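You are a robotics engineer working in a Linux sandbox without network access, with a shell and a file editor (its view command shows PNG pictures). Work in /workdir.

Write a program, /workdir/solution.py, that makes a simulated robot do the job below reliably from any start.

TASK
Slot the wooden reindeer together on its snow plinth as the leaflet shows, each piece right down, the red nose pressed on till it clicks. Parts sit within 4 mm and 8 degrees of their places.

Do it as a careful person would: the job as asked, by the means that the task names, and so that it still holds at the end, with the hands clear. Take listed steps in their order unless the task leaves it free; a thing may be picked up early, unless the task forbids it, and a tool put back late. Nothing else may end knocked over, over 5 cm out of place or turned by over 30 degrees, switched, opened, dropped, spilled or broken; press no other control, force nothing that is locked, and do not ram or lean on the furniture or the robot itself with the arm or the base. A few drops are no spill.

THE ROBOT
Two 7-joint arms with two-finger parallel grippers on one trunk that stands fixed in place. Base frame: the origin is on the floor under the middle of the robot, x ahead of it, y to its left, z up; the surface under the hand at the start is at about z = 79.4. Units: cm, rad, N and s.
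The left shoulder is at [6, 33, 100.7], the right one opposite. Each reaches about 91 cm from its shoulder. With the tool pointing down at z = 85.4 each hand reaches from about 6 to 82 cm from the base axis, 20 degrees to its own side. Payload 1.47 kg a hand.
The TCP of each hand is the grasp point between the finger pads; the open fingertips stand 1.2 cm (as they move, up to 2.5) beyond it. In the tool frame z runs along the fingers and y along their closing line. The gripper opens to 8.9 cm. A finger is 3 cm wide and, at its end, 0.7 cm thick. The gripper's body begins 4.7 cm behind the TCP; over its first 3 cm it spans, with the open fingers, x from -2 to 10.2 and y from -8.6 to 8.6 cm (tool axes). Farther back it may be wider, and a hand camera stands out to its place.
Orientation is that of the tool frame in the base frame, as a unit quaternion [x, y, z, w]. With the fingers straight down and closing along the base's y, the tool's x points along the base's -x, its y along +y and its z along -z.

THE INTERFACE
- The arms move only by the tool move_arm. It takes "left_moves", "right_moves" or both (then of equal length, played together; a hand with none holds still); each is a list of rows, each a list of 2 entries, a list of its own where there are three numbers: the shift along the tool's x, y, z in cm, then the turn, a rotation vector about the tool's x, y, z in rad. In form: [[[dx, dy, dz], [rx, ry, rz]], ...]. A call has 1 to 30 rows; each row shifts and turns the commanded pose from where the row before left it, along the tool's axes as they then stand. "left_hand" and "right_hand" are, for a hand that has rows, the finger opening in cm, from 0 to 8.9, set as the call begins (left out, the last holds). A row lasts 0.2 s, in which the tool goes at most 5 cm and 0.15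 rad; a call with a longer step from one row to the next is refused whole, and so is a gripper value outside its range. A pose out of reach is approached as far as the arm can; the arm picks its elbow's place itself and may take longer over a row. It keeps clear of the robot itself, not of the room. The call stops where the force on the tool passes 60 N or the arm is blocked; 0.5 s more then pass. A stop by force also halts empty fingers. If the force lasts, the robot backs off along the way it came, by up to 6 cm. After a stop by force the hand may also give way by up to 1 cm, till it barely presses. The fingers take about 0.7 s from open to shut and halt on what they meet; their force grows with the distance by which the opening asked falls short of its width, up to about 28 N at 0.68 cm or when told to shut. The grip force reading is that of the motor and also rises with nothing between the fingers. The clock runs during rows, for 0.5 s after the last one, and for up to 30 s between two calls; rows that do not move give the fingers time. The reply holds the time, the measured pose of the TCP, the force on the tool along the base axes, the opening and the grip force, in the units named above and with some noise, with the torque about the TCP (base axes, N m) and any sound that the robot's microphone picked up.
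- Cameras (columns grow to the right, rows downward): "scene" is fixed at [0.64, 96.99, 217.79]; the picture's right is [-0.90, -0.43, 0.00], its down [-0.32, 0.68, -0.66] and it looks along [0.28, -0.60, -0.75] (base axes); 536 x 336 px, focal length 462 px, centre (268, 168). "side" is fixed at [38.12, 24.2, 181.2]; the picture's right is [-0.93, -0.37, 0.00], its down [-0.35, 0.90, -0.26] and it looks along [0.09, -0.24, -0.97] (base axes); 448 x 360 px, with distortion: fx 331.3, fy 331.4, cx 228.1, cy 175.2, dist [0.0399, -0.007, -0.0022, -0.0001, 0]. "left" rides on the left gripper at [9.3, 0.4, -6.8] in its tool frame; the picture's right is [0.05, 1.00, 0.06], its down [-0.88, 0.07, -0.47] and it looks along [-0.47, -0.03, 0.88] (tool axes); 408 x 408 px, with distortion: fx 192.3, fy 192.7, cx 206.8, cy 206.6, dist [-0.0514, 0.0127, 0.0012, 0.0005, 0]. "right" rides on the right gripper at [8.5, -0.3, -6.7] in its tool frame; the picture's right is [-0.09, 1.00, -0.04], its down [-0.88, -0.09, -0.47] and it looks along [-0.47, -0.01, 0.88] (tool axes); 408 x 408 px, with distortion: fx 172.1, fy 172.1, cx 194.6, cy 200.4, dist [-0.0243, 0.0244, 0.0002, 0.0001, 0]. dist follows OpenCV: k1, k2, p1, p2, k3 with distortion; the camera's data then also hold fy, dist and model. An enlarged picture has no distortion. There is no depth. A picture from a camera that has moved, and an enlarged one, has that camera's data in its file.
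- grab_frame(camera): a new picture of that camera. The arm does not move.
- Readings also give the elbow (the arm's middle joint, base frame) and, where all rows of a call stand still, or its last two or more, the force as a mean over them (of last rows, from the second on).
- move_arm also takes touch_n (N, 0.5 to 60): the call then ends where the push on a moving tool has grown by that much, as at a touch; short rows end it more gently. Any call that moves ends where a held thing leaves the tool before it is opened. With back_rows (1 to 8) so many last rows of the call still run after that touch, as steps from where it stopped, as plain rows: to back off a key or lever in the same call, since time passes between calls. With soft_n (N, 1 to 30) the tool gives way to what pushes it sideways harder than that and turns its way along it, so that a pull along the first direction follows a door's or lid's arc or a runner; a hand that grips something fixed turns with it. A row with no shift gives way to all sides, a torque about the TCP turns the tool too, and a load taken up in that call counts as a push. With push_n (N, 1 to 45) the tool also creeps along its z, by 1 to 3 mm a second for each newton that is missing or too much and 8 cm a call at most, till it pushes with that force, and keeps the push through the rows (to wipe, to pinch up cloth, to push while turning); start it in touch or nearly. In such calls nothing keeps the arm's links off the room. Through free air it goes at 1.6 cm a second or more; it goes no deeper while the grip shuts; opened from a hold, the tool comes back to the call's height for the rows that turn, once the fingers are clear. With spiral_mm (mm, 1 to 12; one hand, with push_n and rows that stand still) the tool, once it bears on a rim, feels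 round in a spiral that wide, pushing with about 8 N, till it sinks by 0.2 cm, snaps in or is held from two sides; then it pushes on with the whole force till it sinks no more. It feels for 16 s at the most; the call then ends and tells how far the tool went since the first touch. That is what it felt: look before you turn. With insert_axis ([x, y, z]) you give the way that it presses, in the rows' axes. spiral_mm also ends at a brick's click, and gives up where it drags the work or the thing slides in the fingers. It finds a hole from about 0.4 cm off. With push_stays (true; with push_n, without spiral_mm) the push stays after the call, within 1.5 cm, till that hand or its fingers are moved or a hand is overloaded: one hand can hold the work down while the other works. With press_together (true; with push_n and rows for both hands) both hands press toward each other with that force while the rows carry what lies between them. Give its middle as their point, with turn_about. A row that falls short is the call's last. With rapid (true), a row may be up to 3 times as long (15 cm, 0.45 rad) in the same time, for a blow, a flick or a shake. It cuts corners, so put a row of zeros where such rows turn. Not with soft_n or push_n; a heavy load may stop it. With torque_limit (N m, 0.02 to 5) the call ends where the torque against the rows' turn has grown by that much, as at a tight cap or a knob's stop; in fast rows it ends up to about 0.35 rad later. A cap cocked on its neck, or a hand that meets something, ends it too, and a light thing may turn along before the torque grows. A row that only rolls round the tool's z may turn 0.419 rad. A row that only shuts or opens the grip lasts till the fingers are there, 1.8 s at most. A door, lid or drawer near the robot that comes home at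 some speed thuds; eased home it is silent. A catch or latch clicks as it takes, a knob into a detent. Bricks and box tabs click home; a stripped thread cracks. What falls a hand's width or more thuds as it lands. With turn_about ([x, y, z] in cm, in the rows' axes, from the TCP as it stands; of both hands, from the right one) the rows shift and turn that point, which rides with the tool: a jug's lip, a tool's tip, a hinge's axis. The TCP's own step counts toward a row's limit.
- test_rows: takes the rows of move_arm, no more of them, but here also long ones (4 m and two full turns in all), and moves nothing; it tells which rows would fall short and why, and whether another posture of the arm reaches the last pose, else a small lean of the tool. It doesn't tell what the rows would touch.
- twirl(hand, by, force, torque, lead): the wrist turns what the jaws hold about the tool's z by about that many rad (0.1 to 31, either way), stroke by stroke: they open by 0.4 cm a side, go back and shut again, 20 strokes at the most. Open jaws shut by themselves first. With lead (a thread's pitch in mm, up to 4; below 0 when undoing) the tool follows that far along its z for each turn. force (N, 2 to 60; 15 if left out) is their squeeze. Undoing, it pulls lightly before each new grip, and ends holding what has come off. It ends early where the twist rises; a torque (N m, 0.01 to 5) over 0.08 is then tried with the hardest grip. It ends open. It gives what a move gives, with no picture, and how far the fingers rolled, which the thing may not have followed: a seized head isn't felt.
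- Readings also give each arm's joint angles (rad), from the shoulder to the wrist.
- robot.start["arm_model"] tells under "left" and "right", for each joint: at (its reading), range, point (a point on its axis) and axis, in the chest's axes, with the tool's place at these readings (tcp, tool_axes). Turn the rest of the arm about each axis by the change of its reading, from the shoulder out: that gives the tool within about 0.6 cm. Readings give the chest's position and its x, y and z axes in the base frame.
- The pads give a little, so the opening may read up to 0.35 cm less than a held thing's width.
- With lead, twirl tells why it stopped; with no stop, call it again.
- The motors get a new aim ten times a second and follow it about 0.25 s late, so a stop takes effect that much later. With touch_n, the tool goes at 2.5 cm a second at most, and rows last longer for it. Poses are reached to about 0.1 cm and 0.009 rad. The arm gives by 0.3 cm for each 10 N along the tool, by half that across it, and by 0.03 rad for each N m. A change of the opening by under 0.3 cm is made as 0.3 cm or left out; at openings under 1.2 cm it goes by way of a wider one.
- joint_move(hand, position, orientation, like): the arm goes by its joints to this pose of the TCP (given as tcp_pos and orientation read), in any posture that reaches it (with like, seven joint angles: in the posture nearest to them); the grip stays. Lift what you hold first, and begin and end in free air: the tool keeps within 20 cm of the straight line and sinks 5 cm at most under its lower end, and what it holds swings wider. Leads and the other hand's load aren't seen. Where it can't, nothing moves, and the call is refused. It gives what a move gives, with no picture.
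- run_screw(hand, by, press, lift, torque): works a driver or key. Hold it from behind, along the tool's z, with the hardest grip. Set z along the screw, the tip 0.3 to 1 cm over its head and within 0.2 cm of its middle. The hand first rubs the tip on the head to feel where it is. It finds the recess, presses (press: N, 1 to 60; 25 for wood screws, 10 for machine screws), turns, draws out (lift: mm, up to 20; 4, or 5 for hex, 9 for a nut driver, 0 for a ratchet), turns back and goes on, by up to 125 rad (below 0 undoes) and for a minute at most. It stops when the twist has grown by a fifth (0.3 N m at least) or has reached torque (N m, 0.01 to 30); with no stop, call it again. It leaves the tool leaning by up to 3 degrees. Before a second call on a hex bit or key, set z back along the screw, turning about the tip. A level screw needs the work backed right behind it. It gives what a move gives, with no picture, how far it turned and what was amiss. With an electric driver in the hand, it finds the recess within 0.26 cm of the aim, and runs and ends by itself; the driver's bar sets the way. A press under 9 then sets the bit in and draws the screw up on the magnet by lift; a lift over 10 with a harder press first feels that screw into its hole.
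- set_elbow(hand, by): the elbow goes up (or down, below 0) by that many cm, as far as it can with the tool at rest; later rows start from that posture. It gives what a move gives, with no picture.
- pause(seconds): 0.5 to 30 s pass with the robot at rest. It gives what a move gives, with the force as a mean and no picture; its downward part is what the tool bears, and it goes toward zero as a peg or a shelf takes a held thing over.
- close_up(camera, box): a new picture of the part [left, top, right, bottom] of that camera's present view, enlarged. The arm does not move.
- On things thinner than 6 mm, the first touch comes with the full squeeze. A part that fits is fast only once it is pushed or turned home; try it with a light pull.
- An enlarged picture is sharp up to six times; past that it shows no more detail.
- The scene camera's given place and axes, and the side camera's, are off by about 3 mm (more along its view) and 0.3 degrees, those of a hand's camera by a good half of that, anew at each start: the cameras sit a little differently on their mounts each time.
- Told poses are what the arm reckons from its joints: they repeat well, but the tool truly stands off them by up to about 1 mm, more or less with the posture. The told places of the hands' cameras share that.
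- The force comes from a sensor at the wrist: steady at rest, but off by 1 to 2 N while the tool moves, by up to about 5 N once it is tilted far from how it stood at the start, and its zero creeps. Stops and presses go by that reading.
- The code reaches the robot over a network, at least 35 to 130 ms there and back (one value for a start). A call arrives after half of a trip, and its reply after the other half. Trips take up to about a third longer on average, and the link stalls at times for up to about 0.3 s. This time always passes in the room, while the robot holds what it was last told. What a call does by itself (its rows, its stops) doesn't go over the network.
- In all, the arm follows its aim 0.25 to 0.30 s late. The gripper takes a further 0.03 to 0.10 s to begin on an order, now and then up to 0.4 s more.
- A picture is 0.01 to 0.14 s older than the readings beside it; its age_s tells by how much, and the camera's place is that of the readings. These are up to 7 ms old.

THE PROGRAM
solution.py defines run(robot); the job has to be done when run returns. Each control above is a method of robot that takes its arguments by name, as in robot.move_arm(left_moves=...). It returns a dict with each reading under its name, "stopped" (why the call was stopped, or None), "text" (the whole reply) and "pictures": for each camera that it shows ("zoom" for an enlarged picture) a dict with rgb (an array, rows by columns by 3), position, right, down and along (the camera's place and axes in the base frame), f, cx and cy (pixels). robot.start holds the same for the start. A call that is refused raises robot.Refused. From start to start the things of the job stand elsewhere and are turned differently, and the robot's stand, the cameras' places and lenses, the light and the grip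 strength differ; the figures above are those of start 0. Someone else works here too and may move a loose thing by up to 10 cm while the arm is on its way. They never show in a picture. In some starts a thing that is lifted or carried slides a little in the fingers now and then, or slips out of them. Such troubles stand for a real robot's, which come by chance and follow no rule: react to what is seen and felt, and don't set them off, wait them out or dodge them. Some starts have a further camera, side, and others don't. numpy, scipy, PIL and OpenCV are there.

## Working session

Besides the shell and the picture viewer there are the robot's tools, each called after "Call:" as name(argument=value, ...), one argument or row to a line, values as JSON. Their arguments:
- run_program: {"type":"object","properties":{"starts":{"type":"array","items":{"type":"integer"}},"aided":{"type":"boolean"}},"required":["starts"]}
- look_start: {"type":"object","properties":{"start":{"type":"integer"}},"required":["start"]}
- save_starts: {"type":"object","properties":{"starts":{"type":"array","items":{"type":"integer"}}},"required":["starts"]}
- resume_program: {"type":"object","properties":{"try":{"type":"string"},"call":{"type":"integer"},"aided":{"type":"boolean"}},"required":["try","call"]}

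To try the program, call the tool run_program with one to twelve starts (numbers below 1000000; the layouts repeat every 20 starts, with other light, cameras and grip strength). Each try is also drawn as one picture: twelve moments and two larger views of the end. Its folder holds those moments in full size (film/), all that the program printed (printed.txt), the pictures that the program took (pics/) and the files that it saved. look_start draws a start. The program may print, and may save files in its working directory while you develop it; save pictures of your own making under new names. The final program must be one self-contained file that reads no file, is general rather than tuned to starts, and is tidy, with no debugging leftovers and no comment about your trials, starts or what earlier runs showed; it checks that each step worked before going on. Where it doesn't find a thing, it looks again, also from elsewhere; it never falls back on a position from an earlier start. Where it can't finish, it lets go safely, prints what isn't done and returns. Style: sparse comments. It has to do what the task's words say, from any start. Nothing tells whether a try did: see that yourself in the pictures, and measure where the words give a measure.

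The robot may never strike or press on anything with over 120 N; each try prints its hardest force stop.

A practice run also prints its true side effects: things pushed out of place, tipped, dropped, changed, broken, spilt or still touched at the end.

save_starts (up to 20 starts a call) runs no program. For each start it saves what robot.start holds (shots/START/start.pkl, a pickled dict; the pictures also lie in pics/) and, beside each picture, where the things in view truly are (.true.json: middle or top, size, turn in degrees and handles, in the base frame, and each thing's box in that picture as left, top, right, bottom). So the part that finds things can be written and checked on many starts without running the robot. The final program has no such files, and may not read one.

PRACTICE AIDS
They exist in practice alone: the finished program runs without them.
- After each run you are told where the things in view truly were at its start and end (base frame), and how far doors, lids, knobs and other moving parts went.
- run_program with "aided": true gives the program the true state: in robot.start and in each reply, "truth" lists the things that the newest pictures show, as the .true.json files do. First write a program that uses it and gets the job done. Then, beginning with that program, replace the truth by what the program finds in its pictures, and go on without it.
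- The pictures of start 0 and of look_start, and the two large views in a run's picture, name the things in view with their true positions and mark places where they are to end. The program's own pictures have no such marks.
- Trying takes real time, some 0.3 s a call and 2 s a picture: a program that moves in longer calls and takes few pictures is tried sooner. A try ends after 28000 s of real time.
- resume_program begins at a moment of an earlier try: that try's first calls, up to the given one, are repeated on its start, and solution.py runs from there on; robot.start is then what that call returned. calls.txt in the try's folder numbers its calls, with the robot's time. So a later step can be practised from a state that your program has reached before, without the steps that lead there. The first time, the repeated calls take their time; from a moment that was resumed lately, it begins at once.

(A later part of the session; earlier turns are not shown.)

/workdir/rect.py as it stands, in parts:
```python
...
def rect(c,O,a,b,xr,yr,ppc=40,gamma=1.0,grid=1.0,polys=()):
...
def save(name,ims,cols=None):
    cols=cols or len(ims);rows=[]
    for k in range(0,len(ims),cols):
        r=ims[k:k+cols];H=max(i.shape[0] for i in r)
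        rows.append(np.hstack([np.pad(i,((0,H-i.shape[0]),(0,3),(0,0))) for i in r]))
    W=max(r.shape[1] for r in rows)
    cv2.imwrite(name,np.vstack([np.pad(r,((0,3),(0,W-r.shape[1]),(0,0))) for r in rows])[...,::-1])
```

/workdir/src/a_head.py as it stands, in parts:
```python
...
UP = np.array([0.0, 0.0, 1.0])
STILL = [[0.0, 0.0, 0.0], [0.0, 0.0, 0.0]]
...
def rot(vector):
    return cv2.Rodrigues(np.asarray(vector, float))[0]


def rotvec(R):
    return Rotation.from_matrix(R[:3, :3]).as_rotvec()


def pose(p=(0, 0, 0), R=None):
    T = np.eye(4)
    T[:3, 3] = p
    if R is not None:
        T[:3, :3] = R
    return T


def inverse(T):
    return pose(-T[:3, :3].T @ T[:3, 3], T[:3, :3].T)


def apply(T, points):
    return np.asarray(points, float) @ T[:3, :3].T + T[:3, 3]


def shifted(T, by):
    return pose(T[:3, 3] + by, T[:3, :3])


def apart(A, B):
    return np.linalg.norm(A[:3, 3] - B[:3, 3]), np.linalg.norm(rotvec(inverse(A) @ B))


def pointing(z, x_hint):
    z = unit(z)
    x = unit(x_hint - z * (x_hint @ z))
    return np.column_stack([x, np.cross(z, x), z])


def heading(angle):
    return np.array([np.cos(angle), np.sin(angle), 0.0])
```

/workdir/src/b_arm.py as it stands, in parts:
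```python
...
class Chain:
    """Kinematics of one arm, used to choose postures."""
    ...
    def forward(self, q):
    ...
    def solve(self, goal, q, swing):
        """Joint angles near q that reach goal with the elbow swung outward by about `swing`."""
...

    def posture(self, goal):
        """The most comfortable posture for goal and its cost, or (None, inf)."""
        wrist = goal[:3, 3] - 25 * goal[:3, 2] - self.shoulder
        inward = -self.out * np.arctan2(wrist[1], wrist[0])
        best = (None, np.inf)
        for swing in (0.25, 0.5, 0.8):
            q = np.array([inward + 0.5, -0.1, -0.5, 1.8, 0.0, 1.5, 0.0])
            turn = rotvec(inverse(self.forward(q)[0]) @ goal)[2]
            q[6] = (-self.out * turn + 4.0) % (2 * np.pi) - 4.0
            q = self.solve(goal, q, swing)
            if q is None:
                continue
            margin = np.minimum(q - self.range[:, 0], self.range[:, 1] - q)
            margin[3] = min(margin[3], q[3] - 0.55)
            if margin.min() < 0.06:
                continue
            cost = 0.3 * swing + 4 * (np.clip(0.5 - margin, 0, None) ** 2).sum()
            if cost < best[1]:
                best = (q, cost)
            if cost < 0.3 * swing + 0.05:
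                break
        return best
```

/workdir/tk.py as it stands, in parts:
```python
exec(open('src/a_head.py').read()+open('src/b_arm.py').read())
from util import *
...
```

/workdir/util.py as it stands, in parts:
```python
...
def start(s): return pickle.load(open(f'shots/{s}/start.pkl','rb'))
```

```bash
cd /workdir; python3 - <<'E'
s=open('src/b_arm.py').read()
i=s.index('    def posture(')
s=s[:i]+'''    def posture(self, goal):
        """The most comfortable posture for goal and its cost, or (None, inf)."""
        wrist = goal[:3, 3] - 25 * goal[:3, 2] - self.shoulder
        inward = -self.out * np.arctan2(wrist[1], wrist[0])
        best = (None, np.inf)
        if np.linalg.norm(wrist) > 73:
            return best
        for swing in (0.45, 0.8):
            q = np.array([inward - 0.9, 0.6, 1.0, 1.8, -0.5, 1.4, 0.0])
            turn = rotvec(inverse(self.forward(q)[0]) @ goal)[2]
            q[6] = -self.out * turn
            q = self.solve(goal, q, swing)
            if q is None:
                continue
            q[6] = (q[6] + 4.0) % (2 * np.pi) - 4.0
            margin = np.minimum(q - self.range[:, 0], self.range[:, 1] - q)
            margin[3] = min(margin[3], q[3] - 0.6)
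            if margin.min() < 0.06:
                continue
            cost = 0.3 * swing + 4 * (np.clip(0.5 - margin, 0, None) ** 2).sum()
            if cost < best[1]:
                best = (q, cost)
            if cost < 0.3 * swing + 0.1:
                break
        return best


class Arm:
    def __init__(self, robot, side):
        self.robot, self.side = robot, side
        self.chain = Chain(robot.start, side)
        self.out = self.chain.out
        self.other = None
        self.read(robot.start)
        self.lens = robot.start['pictures'][side]
        self.mount = inverse(self.T) @ camera_pose(self.lens)
        self.mounts_seen = 1
        self.correction = np.eye(4)

    def read(self, reply):
        key = self.side + '_'
        self.T = pose(reply[key + 'tcp_pos'], Rotation.from_quat(reply[key + 'orientation']).as_matrix())
        self.force = np.array(reply[key + 'force'], float)
        self.torque = np.array(reply[key + 'wrist_torque'], float)
        self.width = reply[key + 'gripper_width']
        self.q = np.array(reply[key + 'joint angles'], float)

    def call(self, control, **arguments):
        reply = getattr(self.robot, control)(**arguments)
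        self.read(reply)
        self.other.read(reply)
        return reply

    def rows_to(self, goals, step, turn):
        rows, T = [], self.T
        for goal in goals:
            way, twist = goal[:3, 3] - T[:3, 3], rotvec(inverse(T) @ goal)
            n = max(1, int(np.ceil(max(np.linalg.norm(way) / step, np.linalg.norm(twist) / turn))))
            for i in range(n):
                R = T[:3, :3] @ rot(twist * i / n)
                rows.append([(R.T @ way / n).tolist(), (twist / n).tolist()])
            T = goal
        return rows

    def play(self, rows, opening=None, **options):
        if opening is not None:
            options[self.side + '_hand'] = float(opening)
        for i in range(0, len(rows), 30):
            reply = self.call('move_arm', **{self.side + '_moves': rows[i:i + 30]}, **options)
            if reply['stopped']:
                break
        return reply

    def move(self, *goals, step=4.0, turn=0.13, rest=0, **options):
        return self.play(self.rows_to(goals, step, turn) + [STILL] * rest, **options)

    def grip(self, opening):
        return self.play([STILL] * 2, opening)

    def reaches(self, *goals):
        reply = self.robot.test_rows(**{self.side + '_moves': self.rows_to(goals, 100, 3.2)})
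        return 'short' not in reply['text']

    def jump(self, goal):
        """Goes to goal by the joints, in a comfortable posture. Tells whether it got there."""
        q = self.chain.posture(goal)[0]
        if q is None:
            return False
        try:
            self.call('joint_move', hand=self.side, position=goal[:3, 3].tolist(), like=q.tolist(),
                      orientation=Rotation.from_matrix(goal[:3, :3]).as_quat().tolist())
        except self.robot.Refused as e:
            print('DBG refused', e)
            return False
        return apart(self.T, goal)[0] < 1.0

    @property
    def eye(self):
        return self.T @ self.mount @ self.correction

    def look(self, points=None, margin=0.0):
        """A picture from this hand's camera, enlarged to the given points."""
        if points is None:
            data = self.robot.grab_frame(camera=self.side)['pictures'][self.side]
        else:
            seen = apply(inverse(self.eye), points)
            depth = np.maximum(seen[:, 2:], 1.0)
            pixels = seen[:, :2] / depth * self.lens['f'] + [self.lens['cx'], self.lens['cy']]
            size = np.array(self.lens['rgb'].shape[1::-1])
            low, high = np.clip(pixels.min(0), 0, size), np.clip(pixels.max(0), 0, size)
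            half = (high - low).max() / 2 + margin * self.lens['f'] / depth.mean()
            half = np.clip(half, size.min() / 12, size.min() / 2 - 2)
            middle = np.clip((low + high) / 2, half, size - half)
            box = [int(round(v)) for v in (*(middle - half), *(middle + half))]
            data = self.robot.close_up(camera=self.side, box=box)['pictures']['zoom']
        return Picture(data, self)


'''
open('src/b_arm.py','w').write(s)
E
cat > src/c_pic.py <<'E'
# ---------------------------------------------------------------- pictures

def camera_pose(data):
    return pose(data['position'], pointing(np.array(data['along']), np.array(data['right'])))


class Picture:
    """An undistorted picture and where it was taken from."""

    def __init__(self, data, arm=None):
        self.f, self.centre = data['f'], np.array([data['cx'], data['cy']]) - 0.5
        self.rgb = np.ascontiguousarray(data['rgb'], np.uint8)
        if data.get('dist') is not None:
            K = np.array([[self.f, 0, self.centre[0]], [0, self.f, self.centre[1]], [0, 0, 1]])
            lens = K.copy()
            lens[1, 1] = data.get('fy', self.f)
            self.rgb = cv2.undistort(self.rgb, lens, np.array(data['dist'], float), None, K)
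        self.size = np.array(self.rgb.shape[1::-1])
        self.told = camera_pose(data)
        self.arm = arm
        self.hands = [(a.T.copy(), a.width) for a in (arm, arm.other)] if arm else []

    @property
    def T(self):
        return self.told @ self.arm.correction if self.arm else self.told

    def project(self, points):
        T = self.T
        seen = (points - T[:3, 3]) @ T[:3, :3]
        return seen[..., :2] / np.maximum(seen[..., 2:], 0.5) * self.f + self.centre

    def rays(self, pixels):
        pixels = (np.asarray(pixels, float) - self.centre) / self.f
        return np.concatenate([pixels, np.ones_like(pixels[..., :1])], -1) @ self.T[:3, :3].T

    def on_level(self, pixels, z):
        rays, eye = self.rays(pixels), self.T[:3, 3]
        return eye + rays * (z - eye[2]) / np.minimum(rays[..., 2:], -1e-3)

    def inside(self, pixels, border=0):
        return ((pixels >= border) & (pixels <= self.size - 1 - border)).all(-1)


E
cat > dev.py <<'E'
import pickle, time
np.set_printoptions(precision=2, suppress=True, linewidth=200)
LOG = []
def keep(p, tag, **kw):
    LOG.append(dict(jpg=cv2.imencode('.png', p.rgb)[1], f=p.f, centre=p.centre, told=p.told, side=p.arm.side if p.arm else None, hands=p.hands, tag=tag, **kw)); return p
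def dump(**kw):
    pickle.dump(dict(log=LOG, **kw), open('log.pkl', 'wb'))
def truth(r):
    T = {}
    for t in r['truth']: T.setdefault(t['name'], []).append(t)
    return T
def arms(robot):
    L, R = Arm(robot, 'left'), Arm(robot, 'right'); L.other, R.other = R, L
    return L, R
def down(yaw, lean=0.0): return pointing(-UP, heading(yaw)) @ rot([0, -lean, 0])
E
cat > ex.py <<'E'
def run(robot):
    T = truth(robot.start); L, R = arms(robot)
    pl = T['snow plinth'][0]; z0 = pl['foot_top_z'][0]; C = np.array(pl['centre'])
    for a in (L, R):
        g = pose([40, a.out * 25, z0 + 28], down(np.pi)); t = time.time()
        print(a.chain.posture(g), a.jump(g), a.q, a.T[:3, 3], time.time() - t)
    for a in (L, R):
        for yaw, lean, h in ((0, 0, 20), (1.57, 0, 20), (0.8, 0.6, 18), (2.6, 0, 24)):
            Rr = down(np.pi + a.out * yaw, lean); ax = (Rr @ a.mount[:3, :3])[:, 2]
            eye = C + ax * (h + 6) / ax[2]
            g = pose(eye - Rr @ a.mount[:3, 3], Rr)
            print(g[:3, 3], a.chain.posture(g), a.jump(g), a.q, a.T[:3, 3]); a.play([STILL] * 3)
            keep(a.look(C[None], 12.5), 'cal')
        a.jump(pose([40, a.out * 25, z0 + 28], down(np.pi)))
    for name, a in (('pair of legs', L), ('red saddle', L), ('reindeer rib', L), ('reindeer body', R), ('white tail', R)):
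        t = T[name][-1]; o = a.other; sg = a.out
        yaw = np.radians(t['yaw']) % np.pi + (np.pi if a is L else 0)
        c = np.array(t['centre']); top = t['foot_top_z'][1]; u = heading(yaw)
        tip = c.copy(); tip[2] = top - 1.6; w = 2.5
        if 'body' in name: tip = c + u * 1.2; tip[2] = z0 + 2.4
        if 'legs' in name: tip = c + u * 2.3; tip[2] = top - 2.6
        if 'rib' in name or 'saddle' in name: tip = c + u * 1.7; tip[2] = top - 2.6
        if 'tail' in name: tip = c + u * 1.6; tip[2] = top - 3.0
        g = pose(tip + [0, 0, 2.5], down(yaw)); hi = shifted(g, UP * (z0 + 24 - g[2, 3]))
        print(a.jump(hi)); a.move(shifted(g, UP * 3), opening=w); a.move(g, step=1)
        a.grip(0); print(name, a.width, a.force, a.T[:3, 3] - g[:3, 3], a.q)
        a.move(shifted(g, 2 * UP), step=0.5); a.move(hi)
        off = apply(inverse(g), c); Rs = down(np.pi)
        P = np.array([36.0, sg * 2, z0 + 22]); r = a.move(pose(P - Rs @ off, Rs), rest=2); print(r['stopped'], a.q)
        print(o.jump(pose([44, -sg * 24, z0 + 26], pointing([0, sg, -0.3], heading(np.pi)))))
        o.move(pose([44, -sg * 14, z0 + 22], pointing([0, sg, 0], heading(np.pi))), rest=4, opening=0); print(o.T[:3, 3], o.q)
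        keep(o.look(P[None], max(t['size']) * 0.58), name, P=P)
        if 'body' in name:
            for d, h in ((-8, -3), (-1, -2), (8, 3), (3, -2)): keep(o.look(P[None] + [d, 0, h], 5), name, P=P)
        if 'legs' in name:
            for h in (-3.2, 3): keep(o.look(P[None] + [0, 0, h], 4), name, P=P)
        keep(a.look(P[None], max(t['size']) * 0.58), name + ' own', P=P)
        o.move(pose([42, -sg * 25, z0 + 28], down(np.pi))); print(o.q)
        a.move(hi, shifted(g, 2.5 * UP)); a.move(shifted(g, 2 * UP)); r = a.move(shifted(g, -0.1 * UP), step=0.3, touch_n=6); print(r['stopped'], a.q)
        a.grip(w); a.move(hi)
    dump()
E
cat src/a_head.py src/c_pic.py src/b_arm.py dev.py ex.py > solution.py
```

```text
(no output)
```

Call:
run_program(
  starts=[20],
  aided=true,
)

```text
start 20: the program ran to its end; ended at 187 s after 108 calls; force stops 0; side effects: none; picture: runs/006_start20/film.png
truly, at the start (base frame, cm): pair of legs middle [70.1, 26.9, 86.0], turned 29.0 degrees; pair of legs middle [68.8, 15.8, 86.0], turned 82.0 degrees; reindeer rib middle [58.4, 29.6, 83.1], turned -115.0 degrees; reindeer rib middle [58.9, 17.2, 83.1], turned 82.0 degrees; red saddle middle [49.9, 24.9, 83.4], turned 82.0 degrees; white tail middle [44.3, -18.9, 83.0], turned 92.0 degrees; pair of ears middle [40.6, -33.3, 82.0], turned 82.0 degrees; pair of antlers middle [51.4, -28.4, 85.0], turned 81.0 degrees; reindeer body middle [62.2, -30.3, 86.0], turned -98.0 degrees; red nose middle [43.0, -13.0, 81.1], turned -136.0 degrees; reindeer board middle [55.4, -3.5, 80.5], turned -98.0 degrees; snow plinth middle [60.2, -3.1, 81.1], turned -98.0 degrees
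truly, at the end (base frame, cm): pair of legs middle [70.2, 26.9, 86.0], turned 29.0 degrees; pair of legs middle [68.8, 15.9, 86.0], turned 82.0 degrees; reindeer rib middle [58.4, 29.6, 83.1], turned -115.0 degrees; reindeer rib middle [58.9, 17.2, 83.1], turned 82.0 degrees; red saddle middle [49.9, 24.6, 83.4], turned 82.0 degrees; white tail middle [44.4, -18.5, 83.0], turned 86.0 degrees; pair of ears middle [40.6, -33.3, 82.0], turned 82.0 degrees; pair of antlers middle [51.4, -28.4, 85.0], turned 81.0 degrees; reindeer body middle [62.3, -30.3, 86.0], turned -98.0 degrees; red nose middle [43.1, -13.0, 81.1], turned -136.0 degrees; reindeer board middle [55.4, -3.5, 80.5], turned -98.0 degrees; snow plinth middle [60.3, -3.1, 81.1], turned -98.0 degrees
.46 -0.44  1.4  -2.3 ] [ 54.54  -2.04 100.78]
[ 61.25   2.57 100.79] (array([ 0.28,  0.81,  0.64,  0.85, -0.45,  1.59, -0.83]), np.float64(0.393657715135757)) True [ 0.31  0.81  0.58  0.83 -0.4   1.59 -0.84] [ 61.29   2.61 100.84]
[ 36.07  24.5  104.73] (None, inf) False [ 0.31  0.81  0.58  0.83 -0.41  1.59 -0.84] [ 61.29   2.58 100.84]
[ 67.56  -0.1  104.79] (None, inf) False [ 0.31  0.81  0.58  0.83 -0.41  1.59 -0.84] [ 61.29   2.58 100.84]
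False
pair of legs 0.65 [0.  0.1 0.2] [-0.02  0.03 -0.07] [-2.28 -0.93  2.12  1.16  0.76  1.42 -1.76]
None [-1.19  0.41  2.24  1.94 -0.32  1.46 -2.03]
False
[ 44.03 -13.98 102.24] [-1.59  1.75  1.58  2.55 -0.3   0.63 -2.88]
[-1.67  0.7   2.28  2.04 -0.52  1.6  -2.42]
None [-2.27 -0.95  2.1   1.16  0.79  1.43 -1.77]
True
red saddle 0.65 [-0.2  0.3 -0.2] [0.09 0.   0.04] [-1.17  0.52  1.47  2.24 -0.65  0.95 -1.01]
None [-0.92  0.58  2.06  1.99 -0.52  1.47 -1.87]
False
[ 43.98 -13.98 102.24] [-1.59  1.75  1.59  2.55 -0.3   0.63 -2.88]
[-1.69  0.7   2.28  2.05 -0.51  1.59 -2.42]
stopped in row 8 (left hand): the force on the tool changed by as much as was asked; the commanded pose now lies on the row's line, as far along as the tool got [-1.17  0.5   1.47  2.24 -0.63  0.95 -1.03]
True
reindeer rib 0.65 [-0.2  0.1  0.4] [-0.  -0.1  0.1] [-0.51  0.65  1.01  1.8  -0.64  1.05 -0.97]
None [-0.98  0.53  2.08  2.   -0.46  1.43 -1.91]
False
[ 44.02 -13.96 102.21] [-1.59  1.75  1.59  2.55 -0.3   0.63 -2.88]
[-1.68  0.7   2.28  2.05 -0.51  1.6  -2.43]
stopped in row 8 (left hand): the force on the tool changed by as much as was asked; the commanded pose now lies on the row's line, as far along as the tool got [-0.5   0.63  0.98  1.8  -0.6   1.04 -1.  ]
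True
reindeer body 0.65 [-0.2  0.   0. ] [ 0.09 -0.08  0.04] [-0.69  0.65  0.91  1.77 -0.59  1.02 -0.98]
None [-1.13  0.39  2.1   2.09 -0.35  1.28 -2.02]
False
[ 44.01  13.87 102.15] [-1.59  1.79  1.58  2.56 -0.37  0.63 -2.83]
[-1.64  0.74  2.27  2.04 -0.54  1.61 -2.4 ]
None [-0.67  0.64  0.9   1.76 -0.58  1.04 -0.99]
True
white tail 0.65 [ 0.2 -0.2  0. ] [ 0.01 -0.07  0.04] [-1.18  0.47  1.6   2.38 -0.63  0.88 -0.74]
None [-0.85  0.66  2.03  2.   -0.59  1.49 -1.8 ]
False
[ 44.04  13.99 102.12] [-1.59  1.8   1.58  2.55 -0.39  0.64 -2.81]
[-1.64  0.73  2.27  2.04 -0.54  1.61 -2.4 ]
stopped in row 5 (right hand): the force on the tool changed by as much as was asked; the commanded pose now lies on the row's line, as far along as the tool got [-1.22  0.46  1.66  2.37 -0.6   0.91 -0.76]
```

```bash
cd /workdir; head -10 runs/006_start20/printed.txt | cut -c1-220; head -8 runs/006_start20/calls.txt; cat >> rect.py <<'E'
def old(z):
    T=z['told'];return dict(z,rgb=cv2.imdecode(z['jpg'],1),position=T[:3,3],right=T[:3,0],down=T[:3,1],along=T[:3,2],cx=z['centre'][0]+.5,cy=z['centre'][1]+.5)
E
python3 - <<'E'
from rect import *
L=[old(z) for z in pickle.load(open('runs/006_start20/log.pkl','rb'))['log']]
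for i,z in enumerate(L): print(i,z['tag'],end='; ')
sx,sz=1.053,0.985
def R(i,h,xr,yr,ppc):
    z=L[i];sg=1 if z['side']=='right' else -1
    return rect(z,z['P']+[0,-sg*0.316,-h/2*sz],[sx,0,0],[0,0,sz],xr,yr,ppc,0.7)
save('v/a.png',[R(8,11.8,(-3.6,3.6),(-.5,12.3),60),R(12,6.39,(-3.2,3.2),(-.5,7),70),R(14,5.78,(-2.8,2.8),(-.5,6.3),70),R(22,5.575,(-1.8,1.8),(-.5,6),70)])
E
```

```text
(array([-1.82,  0.69,  2.39,  2.11, -0.45,  1.57, -2.45]), np.float64(0.135)) True [-1.73  0.74  2.35  2.1  -0.5   1.61 -2.4 ] [ 40.02  25.02 108.19] 2.3109707832336426
(array([-1.82,  0.69,  2.39,  2.11, -0.45,  1.57, -2.45]), np.float64(0.135)) True [-1.73  0.75  2.35  2.1  -0.5   1.61 -2.4 ] [ 39.98 -25.06 108.27] 2.326007127761841
[ 52.75  -3.21 100.04] (array([ 0.  ,  0.57,  0.93,  1.39, -0.46,  1.4 , -2.21]), np.float64(0.135)) True [ 0.01  0.57  0.92  1.38 -0.45  1.41 -2.21] [ 52.77  -3.26 100.  ]
[ 60.3  -10.55 100.04] (None, inf) False [ 0.01  0.57  0.92  1.38 -0.45  1.41 -2.21] [ 52.75  -3.25 100.03]
[ 28.85 -35.65 104.5 ] (None, inf) False [ 0.01  0.57  0.92  1.38 -0.45  1.41 -2.21] [ 52.75  -3.25 100.03]
[ 68.85  -8.16 104.04] (None, inf) False [ 0.01  0.57  0.92  1.38 -0.45  1.41 -2.21] [ 52.75  -3.25 100.02]
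[ 54.53  -2.04 100.79] (array([-0.18,  0.54,  1.02,  1.46, -0.46,  1.4 , -2.29]), np.float64(0.135)) True [-0.17  0.53  0.99  1.46 -0.44  1.4  -2.3 ] [ 54.54  -2.04 100.78]
[ 61.25   2.57 100.79] (array([ 0.28,  0.81,  0.64,  0.85, -0.45,  1.59, -0.83]), np.float64(0.393657715135757)) True [ 0.31  0.81  0.58  0.83 -0.4   1.59 -0.84] [ 61.29   2.61 100.84]
[ 36.07  24.5  104.73] (None, inf) False [ 0.31  0.81  0.58  0.83 -0.41  1.59 -0.84] [ 61.29   2.58 100.84]
[ 67.56  -0.1  104.79] (None, inf) False [ 0.31  0.81  0.58  0.83 -0.41  1.59 -0.84] [ 61.29   2.58 100.84]
1 4.4 s joint_move
2 8.5 s joint_move
3 11.3 s joint_move
4 12.5 s move_arm
5 12.6 s close_up
6 13.9 s move_arm
7 14.0 s close_up
8 15.2 s move_arm
0 cal; 1 cal; 2 cal; 3 cal; 4 cal; 5 cal; 6 cal; 7 cal; 8 pair of legs; 9 pair of legs; 10 pair of legs; 11 pair of legs own; 12 red saddle; 13 red saddle own; 14 reindeer rib; 15 reindeer rib own; 16 reindeer body; 17 reindeer body; 18 reindeer body; 19 reindeer body; 20 reindeer body; 21 reindeer body own; 22 white tail; 23 white tail own; 
```

View /workdir/v/a.png

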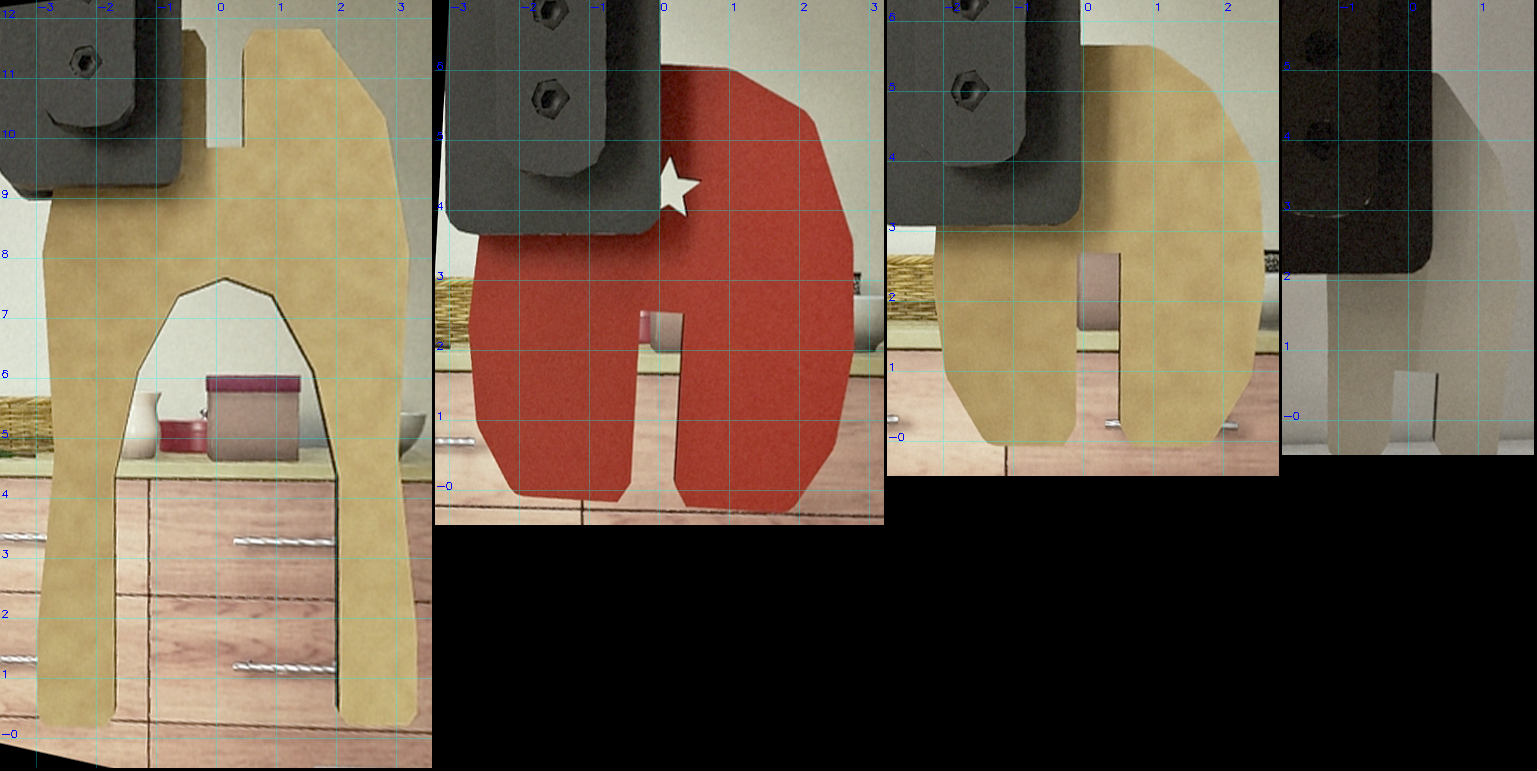

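```bash
cd /workdir; python3 - <<'E'
from rect import *
L=[old(z) for z in pickle.load(open('runs/006_start20/log.pkl','rb'))['log']]
M=pickle.load(open('runs/004_start0/log.pkl','rb'))
N=pickle.load(open('runs/003_start0/log.pkl','rb'))
sx,sz=1.053,0.985
def R(z,h,xr,yr,ppc,flip=1):
    sg=1 if z['side']=='right' else -1
    return rect(z,z['P']+[0,-sg*0.316,-h/2*sz],[sx*flip,0,0],[0,0,sz],xr,yr,ppc,0.7)
M[20]['P']=M[21]['P']=M[19]['P']
u=heading(np.radians(-98));v=heading(np.radians(-8))
O=np.array([62.2,-30.3,80.25])-v*0.316
save('v/a.png',[R(L[17],11.7,(-12.5,-3),(-1,6),55),R(L[20],11.7,(-2,8),(-1,7),55),R(L[19],11.7,(2.5,12.5),(4,12.5),55),
 R(M[19],9.64,(-6.5,6.5),(-1.5,10),50),R(M[30],3.545,(-4.5,4.5),(-1,4.5),55),rect(N[10],O,u*sx,UP*sz,(-4.5,4.5),(1,9),55)],3)
E
```

```text
(no output)
```

View /workdir/v/a.png

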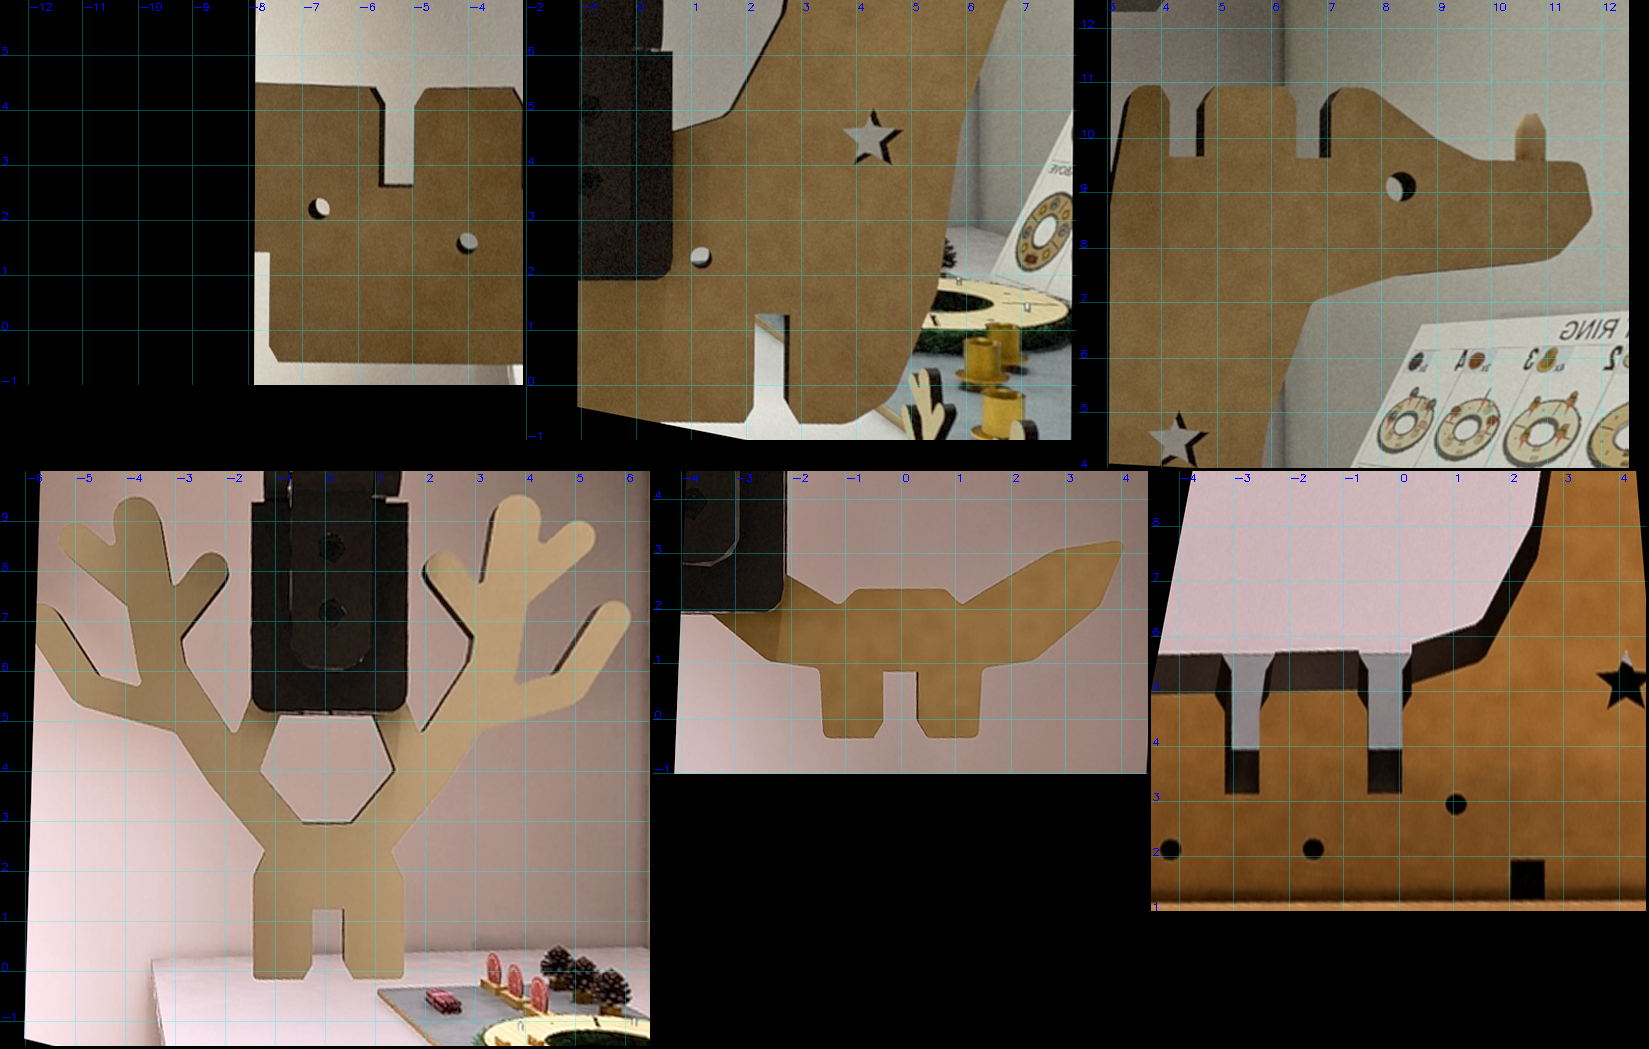

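```bash
cd /workdir; python3 - <<'E'
from rect import *
N=pickle.load(open('runs/003_start0/log.pkl','rb'))
sx,sz=1.053,0.985
u=heading(np.radians(-98));v=heading(np.radians(-8))
O=np.array([62.2,-30.3,80.25])-v*0.316
a=heading(np.radians(81));b=heading(np.radians(92))
P=np.array([60.3,-3.1,82.0])
save('v/a.png',[rect(N[9],O,u*sx,UP*sz,(-12.5,-4),(0,6.5),50),rect(N[7],np.array([51.4,-28.4,80.25])-v*0.316,a*sx,UP*sz,(-1,7),(2,11),45),rect(N[5],np.array([44.3-.316,-18.8,80.22]),b*sx,UP*sz,(-2,2),(0,6.5),60),
rect(N[14],P,u*sx,v*sx,(-6.5,-4),(-4,4),55),rect(N[15],P,u*sx,v*sx,(4,6.5),(-4,4),55)])
E
```

```text
(no output)
```

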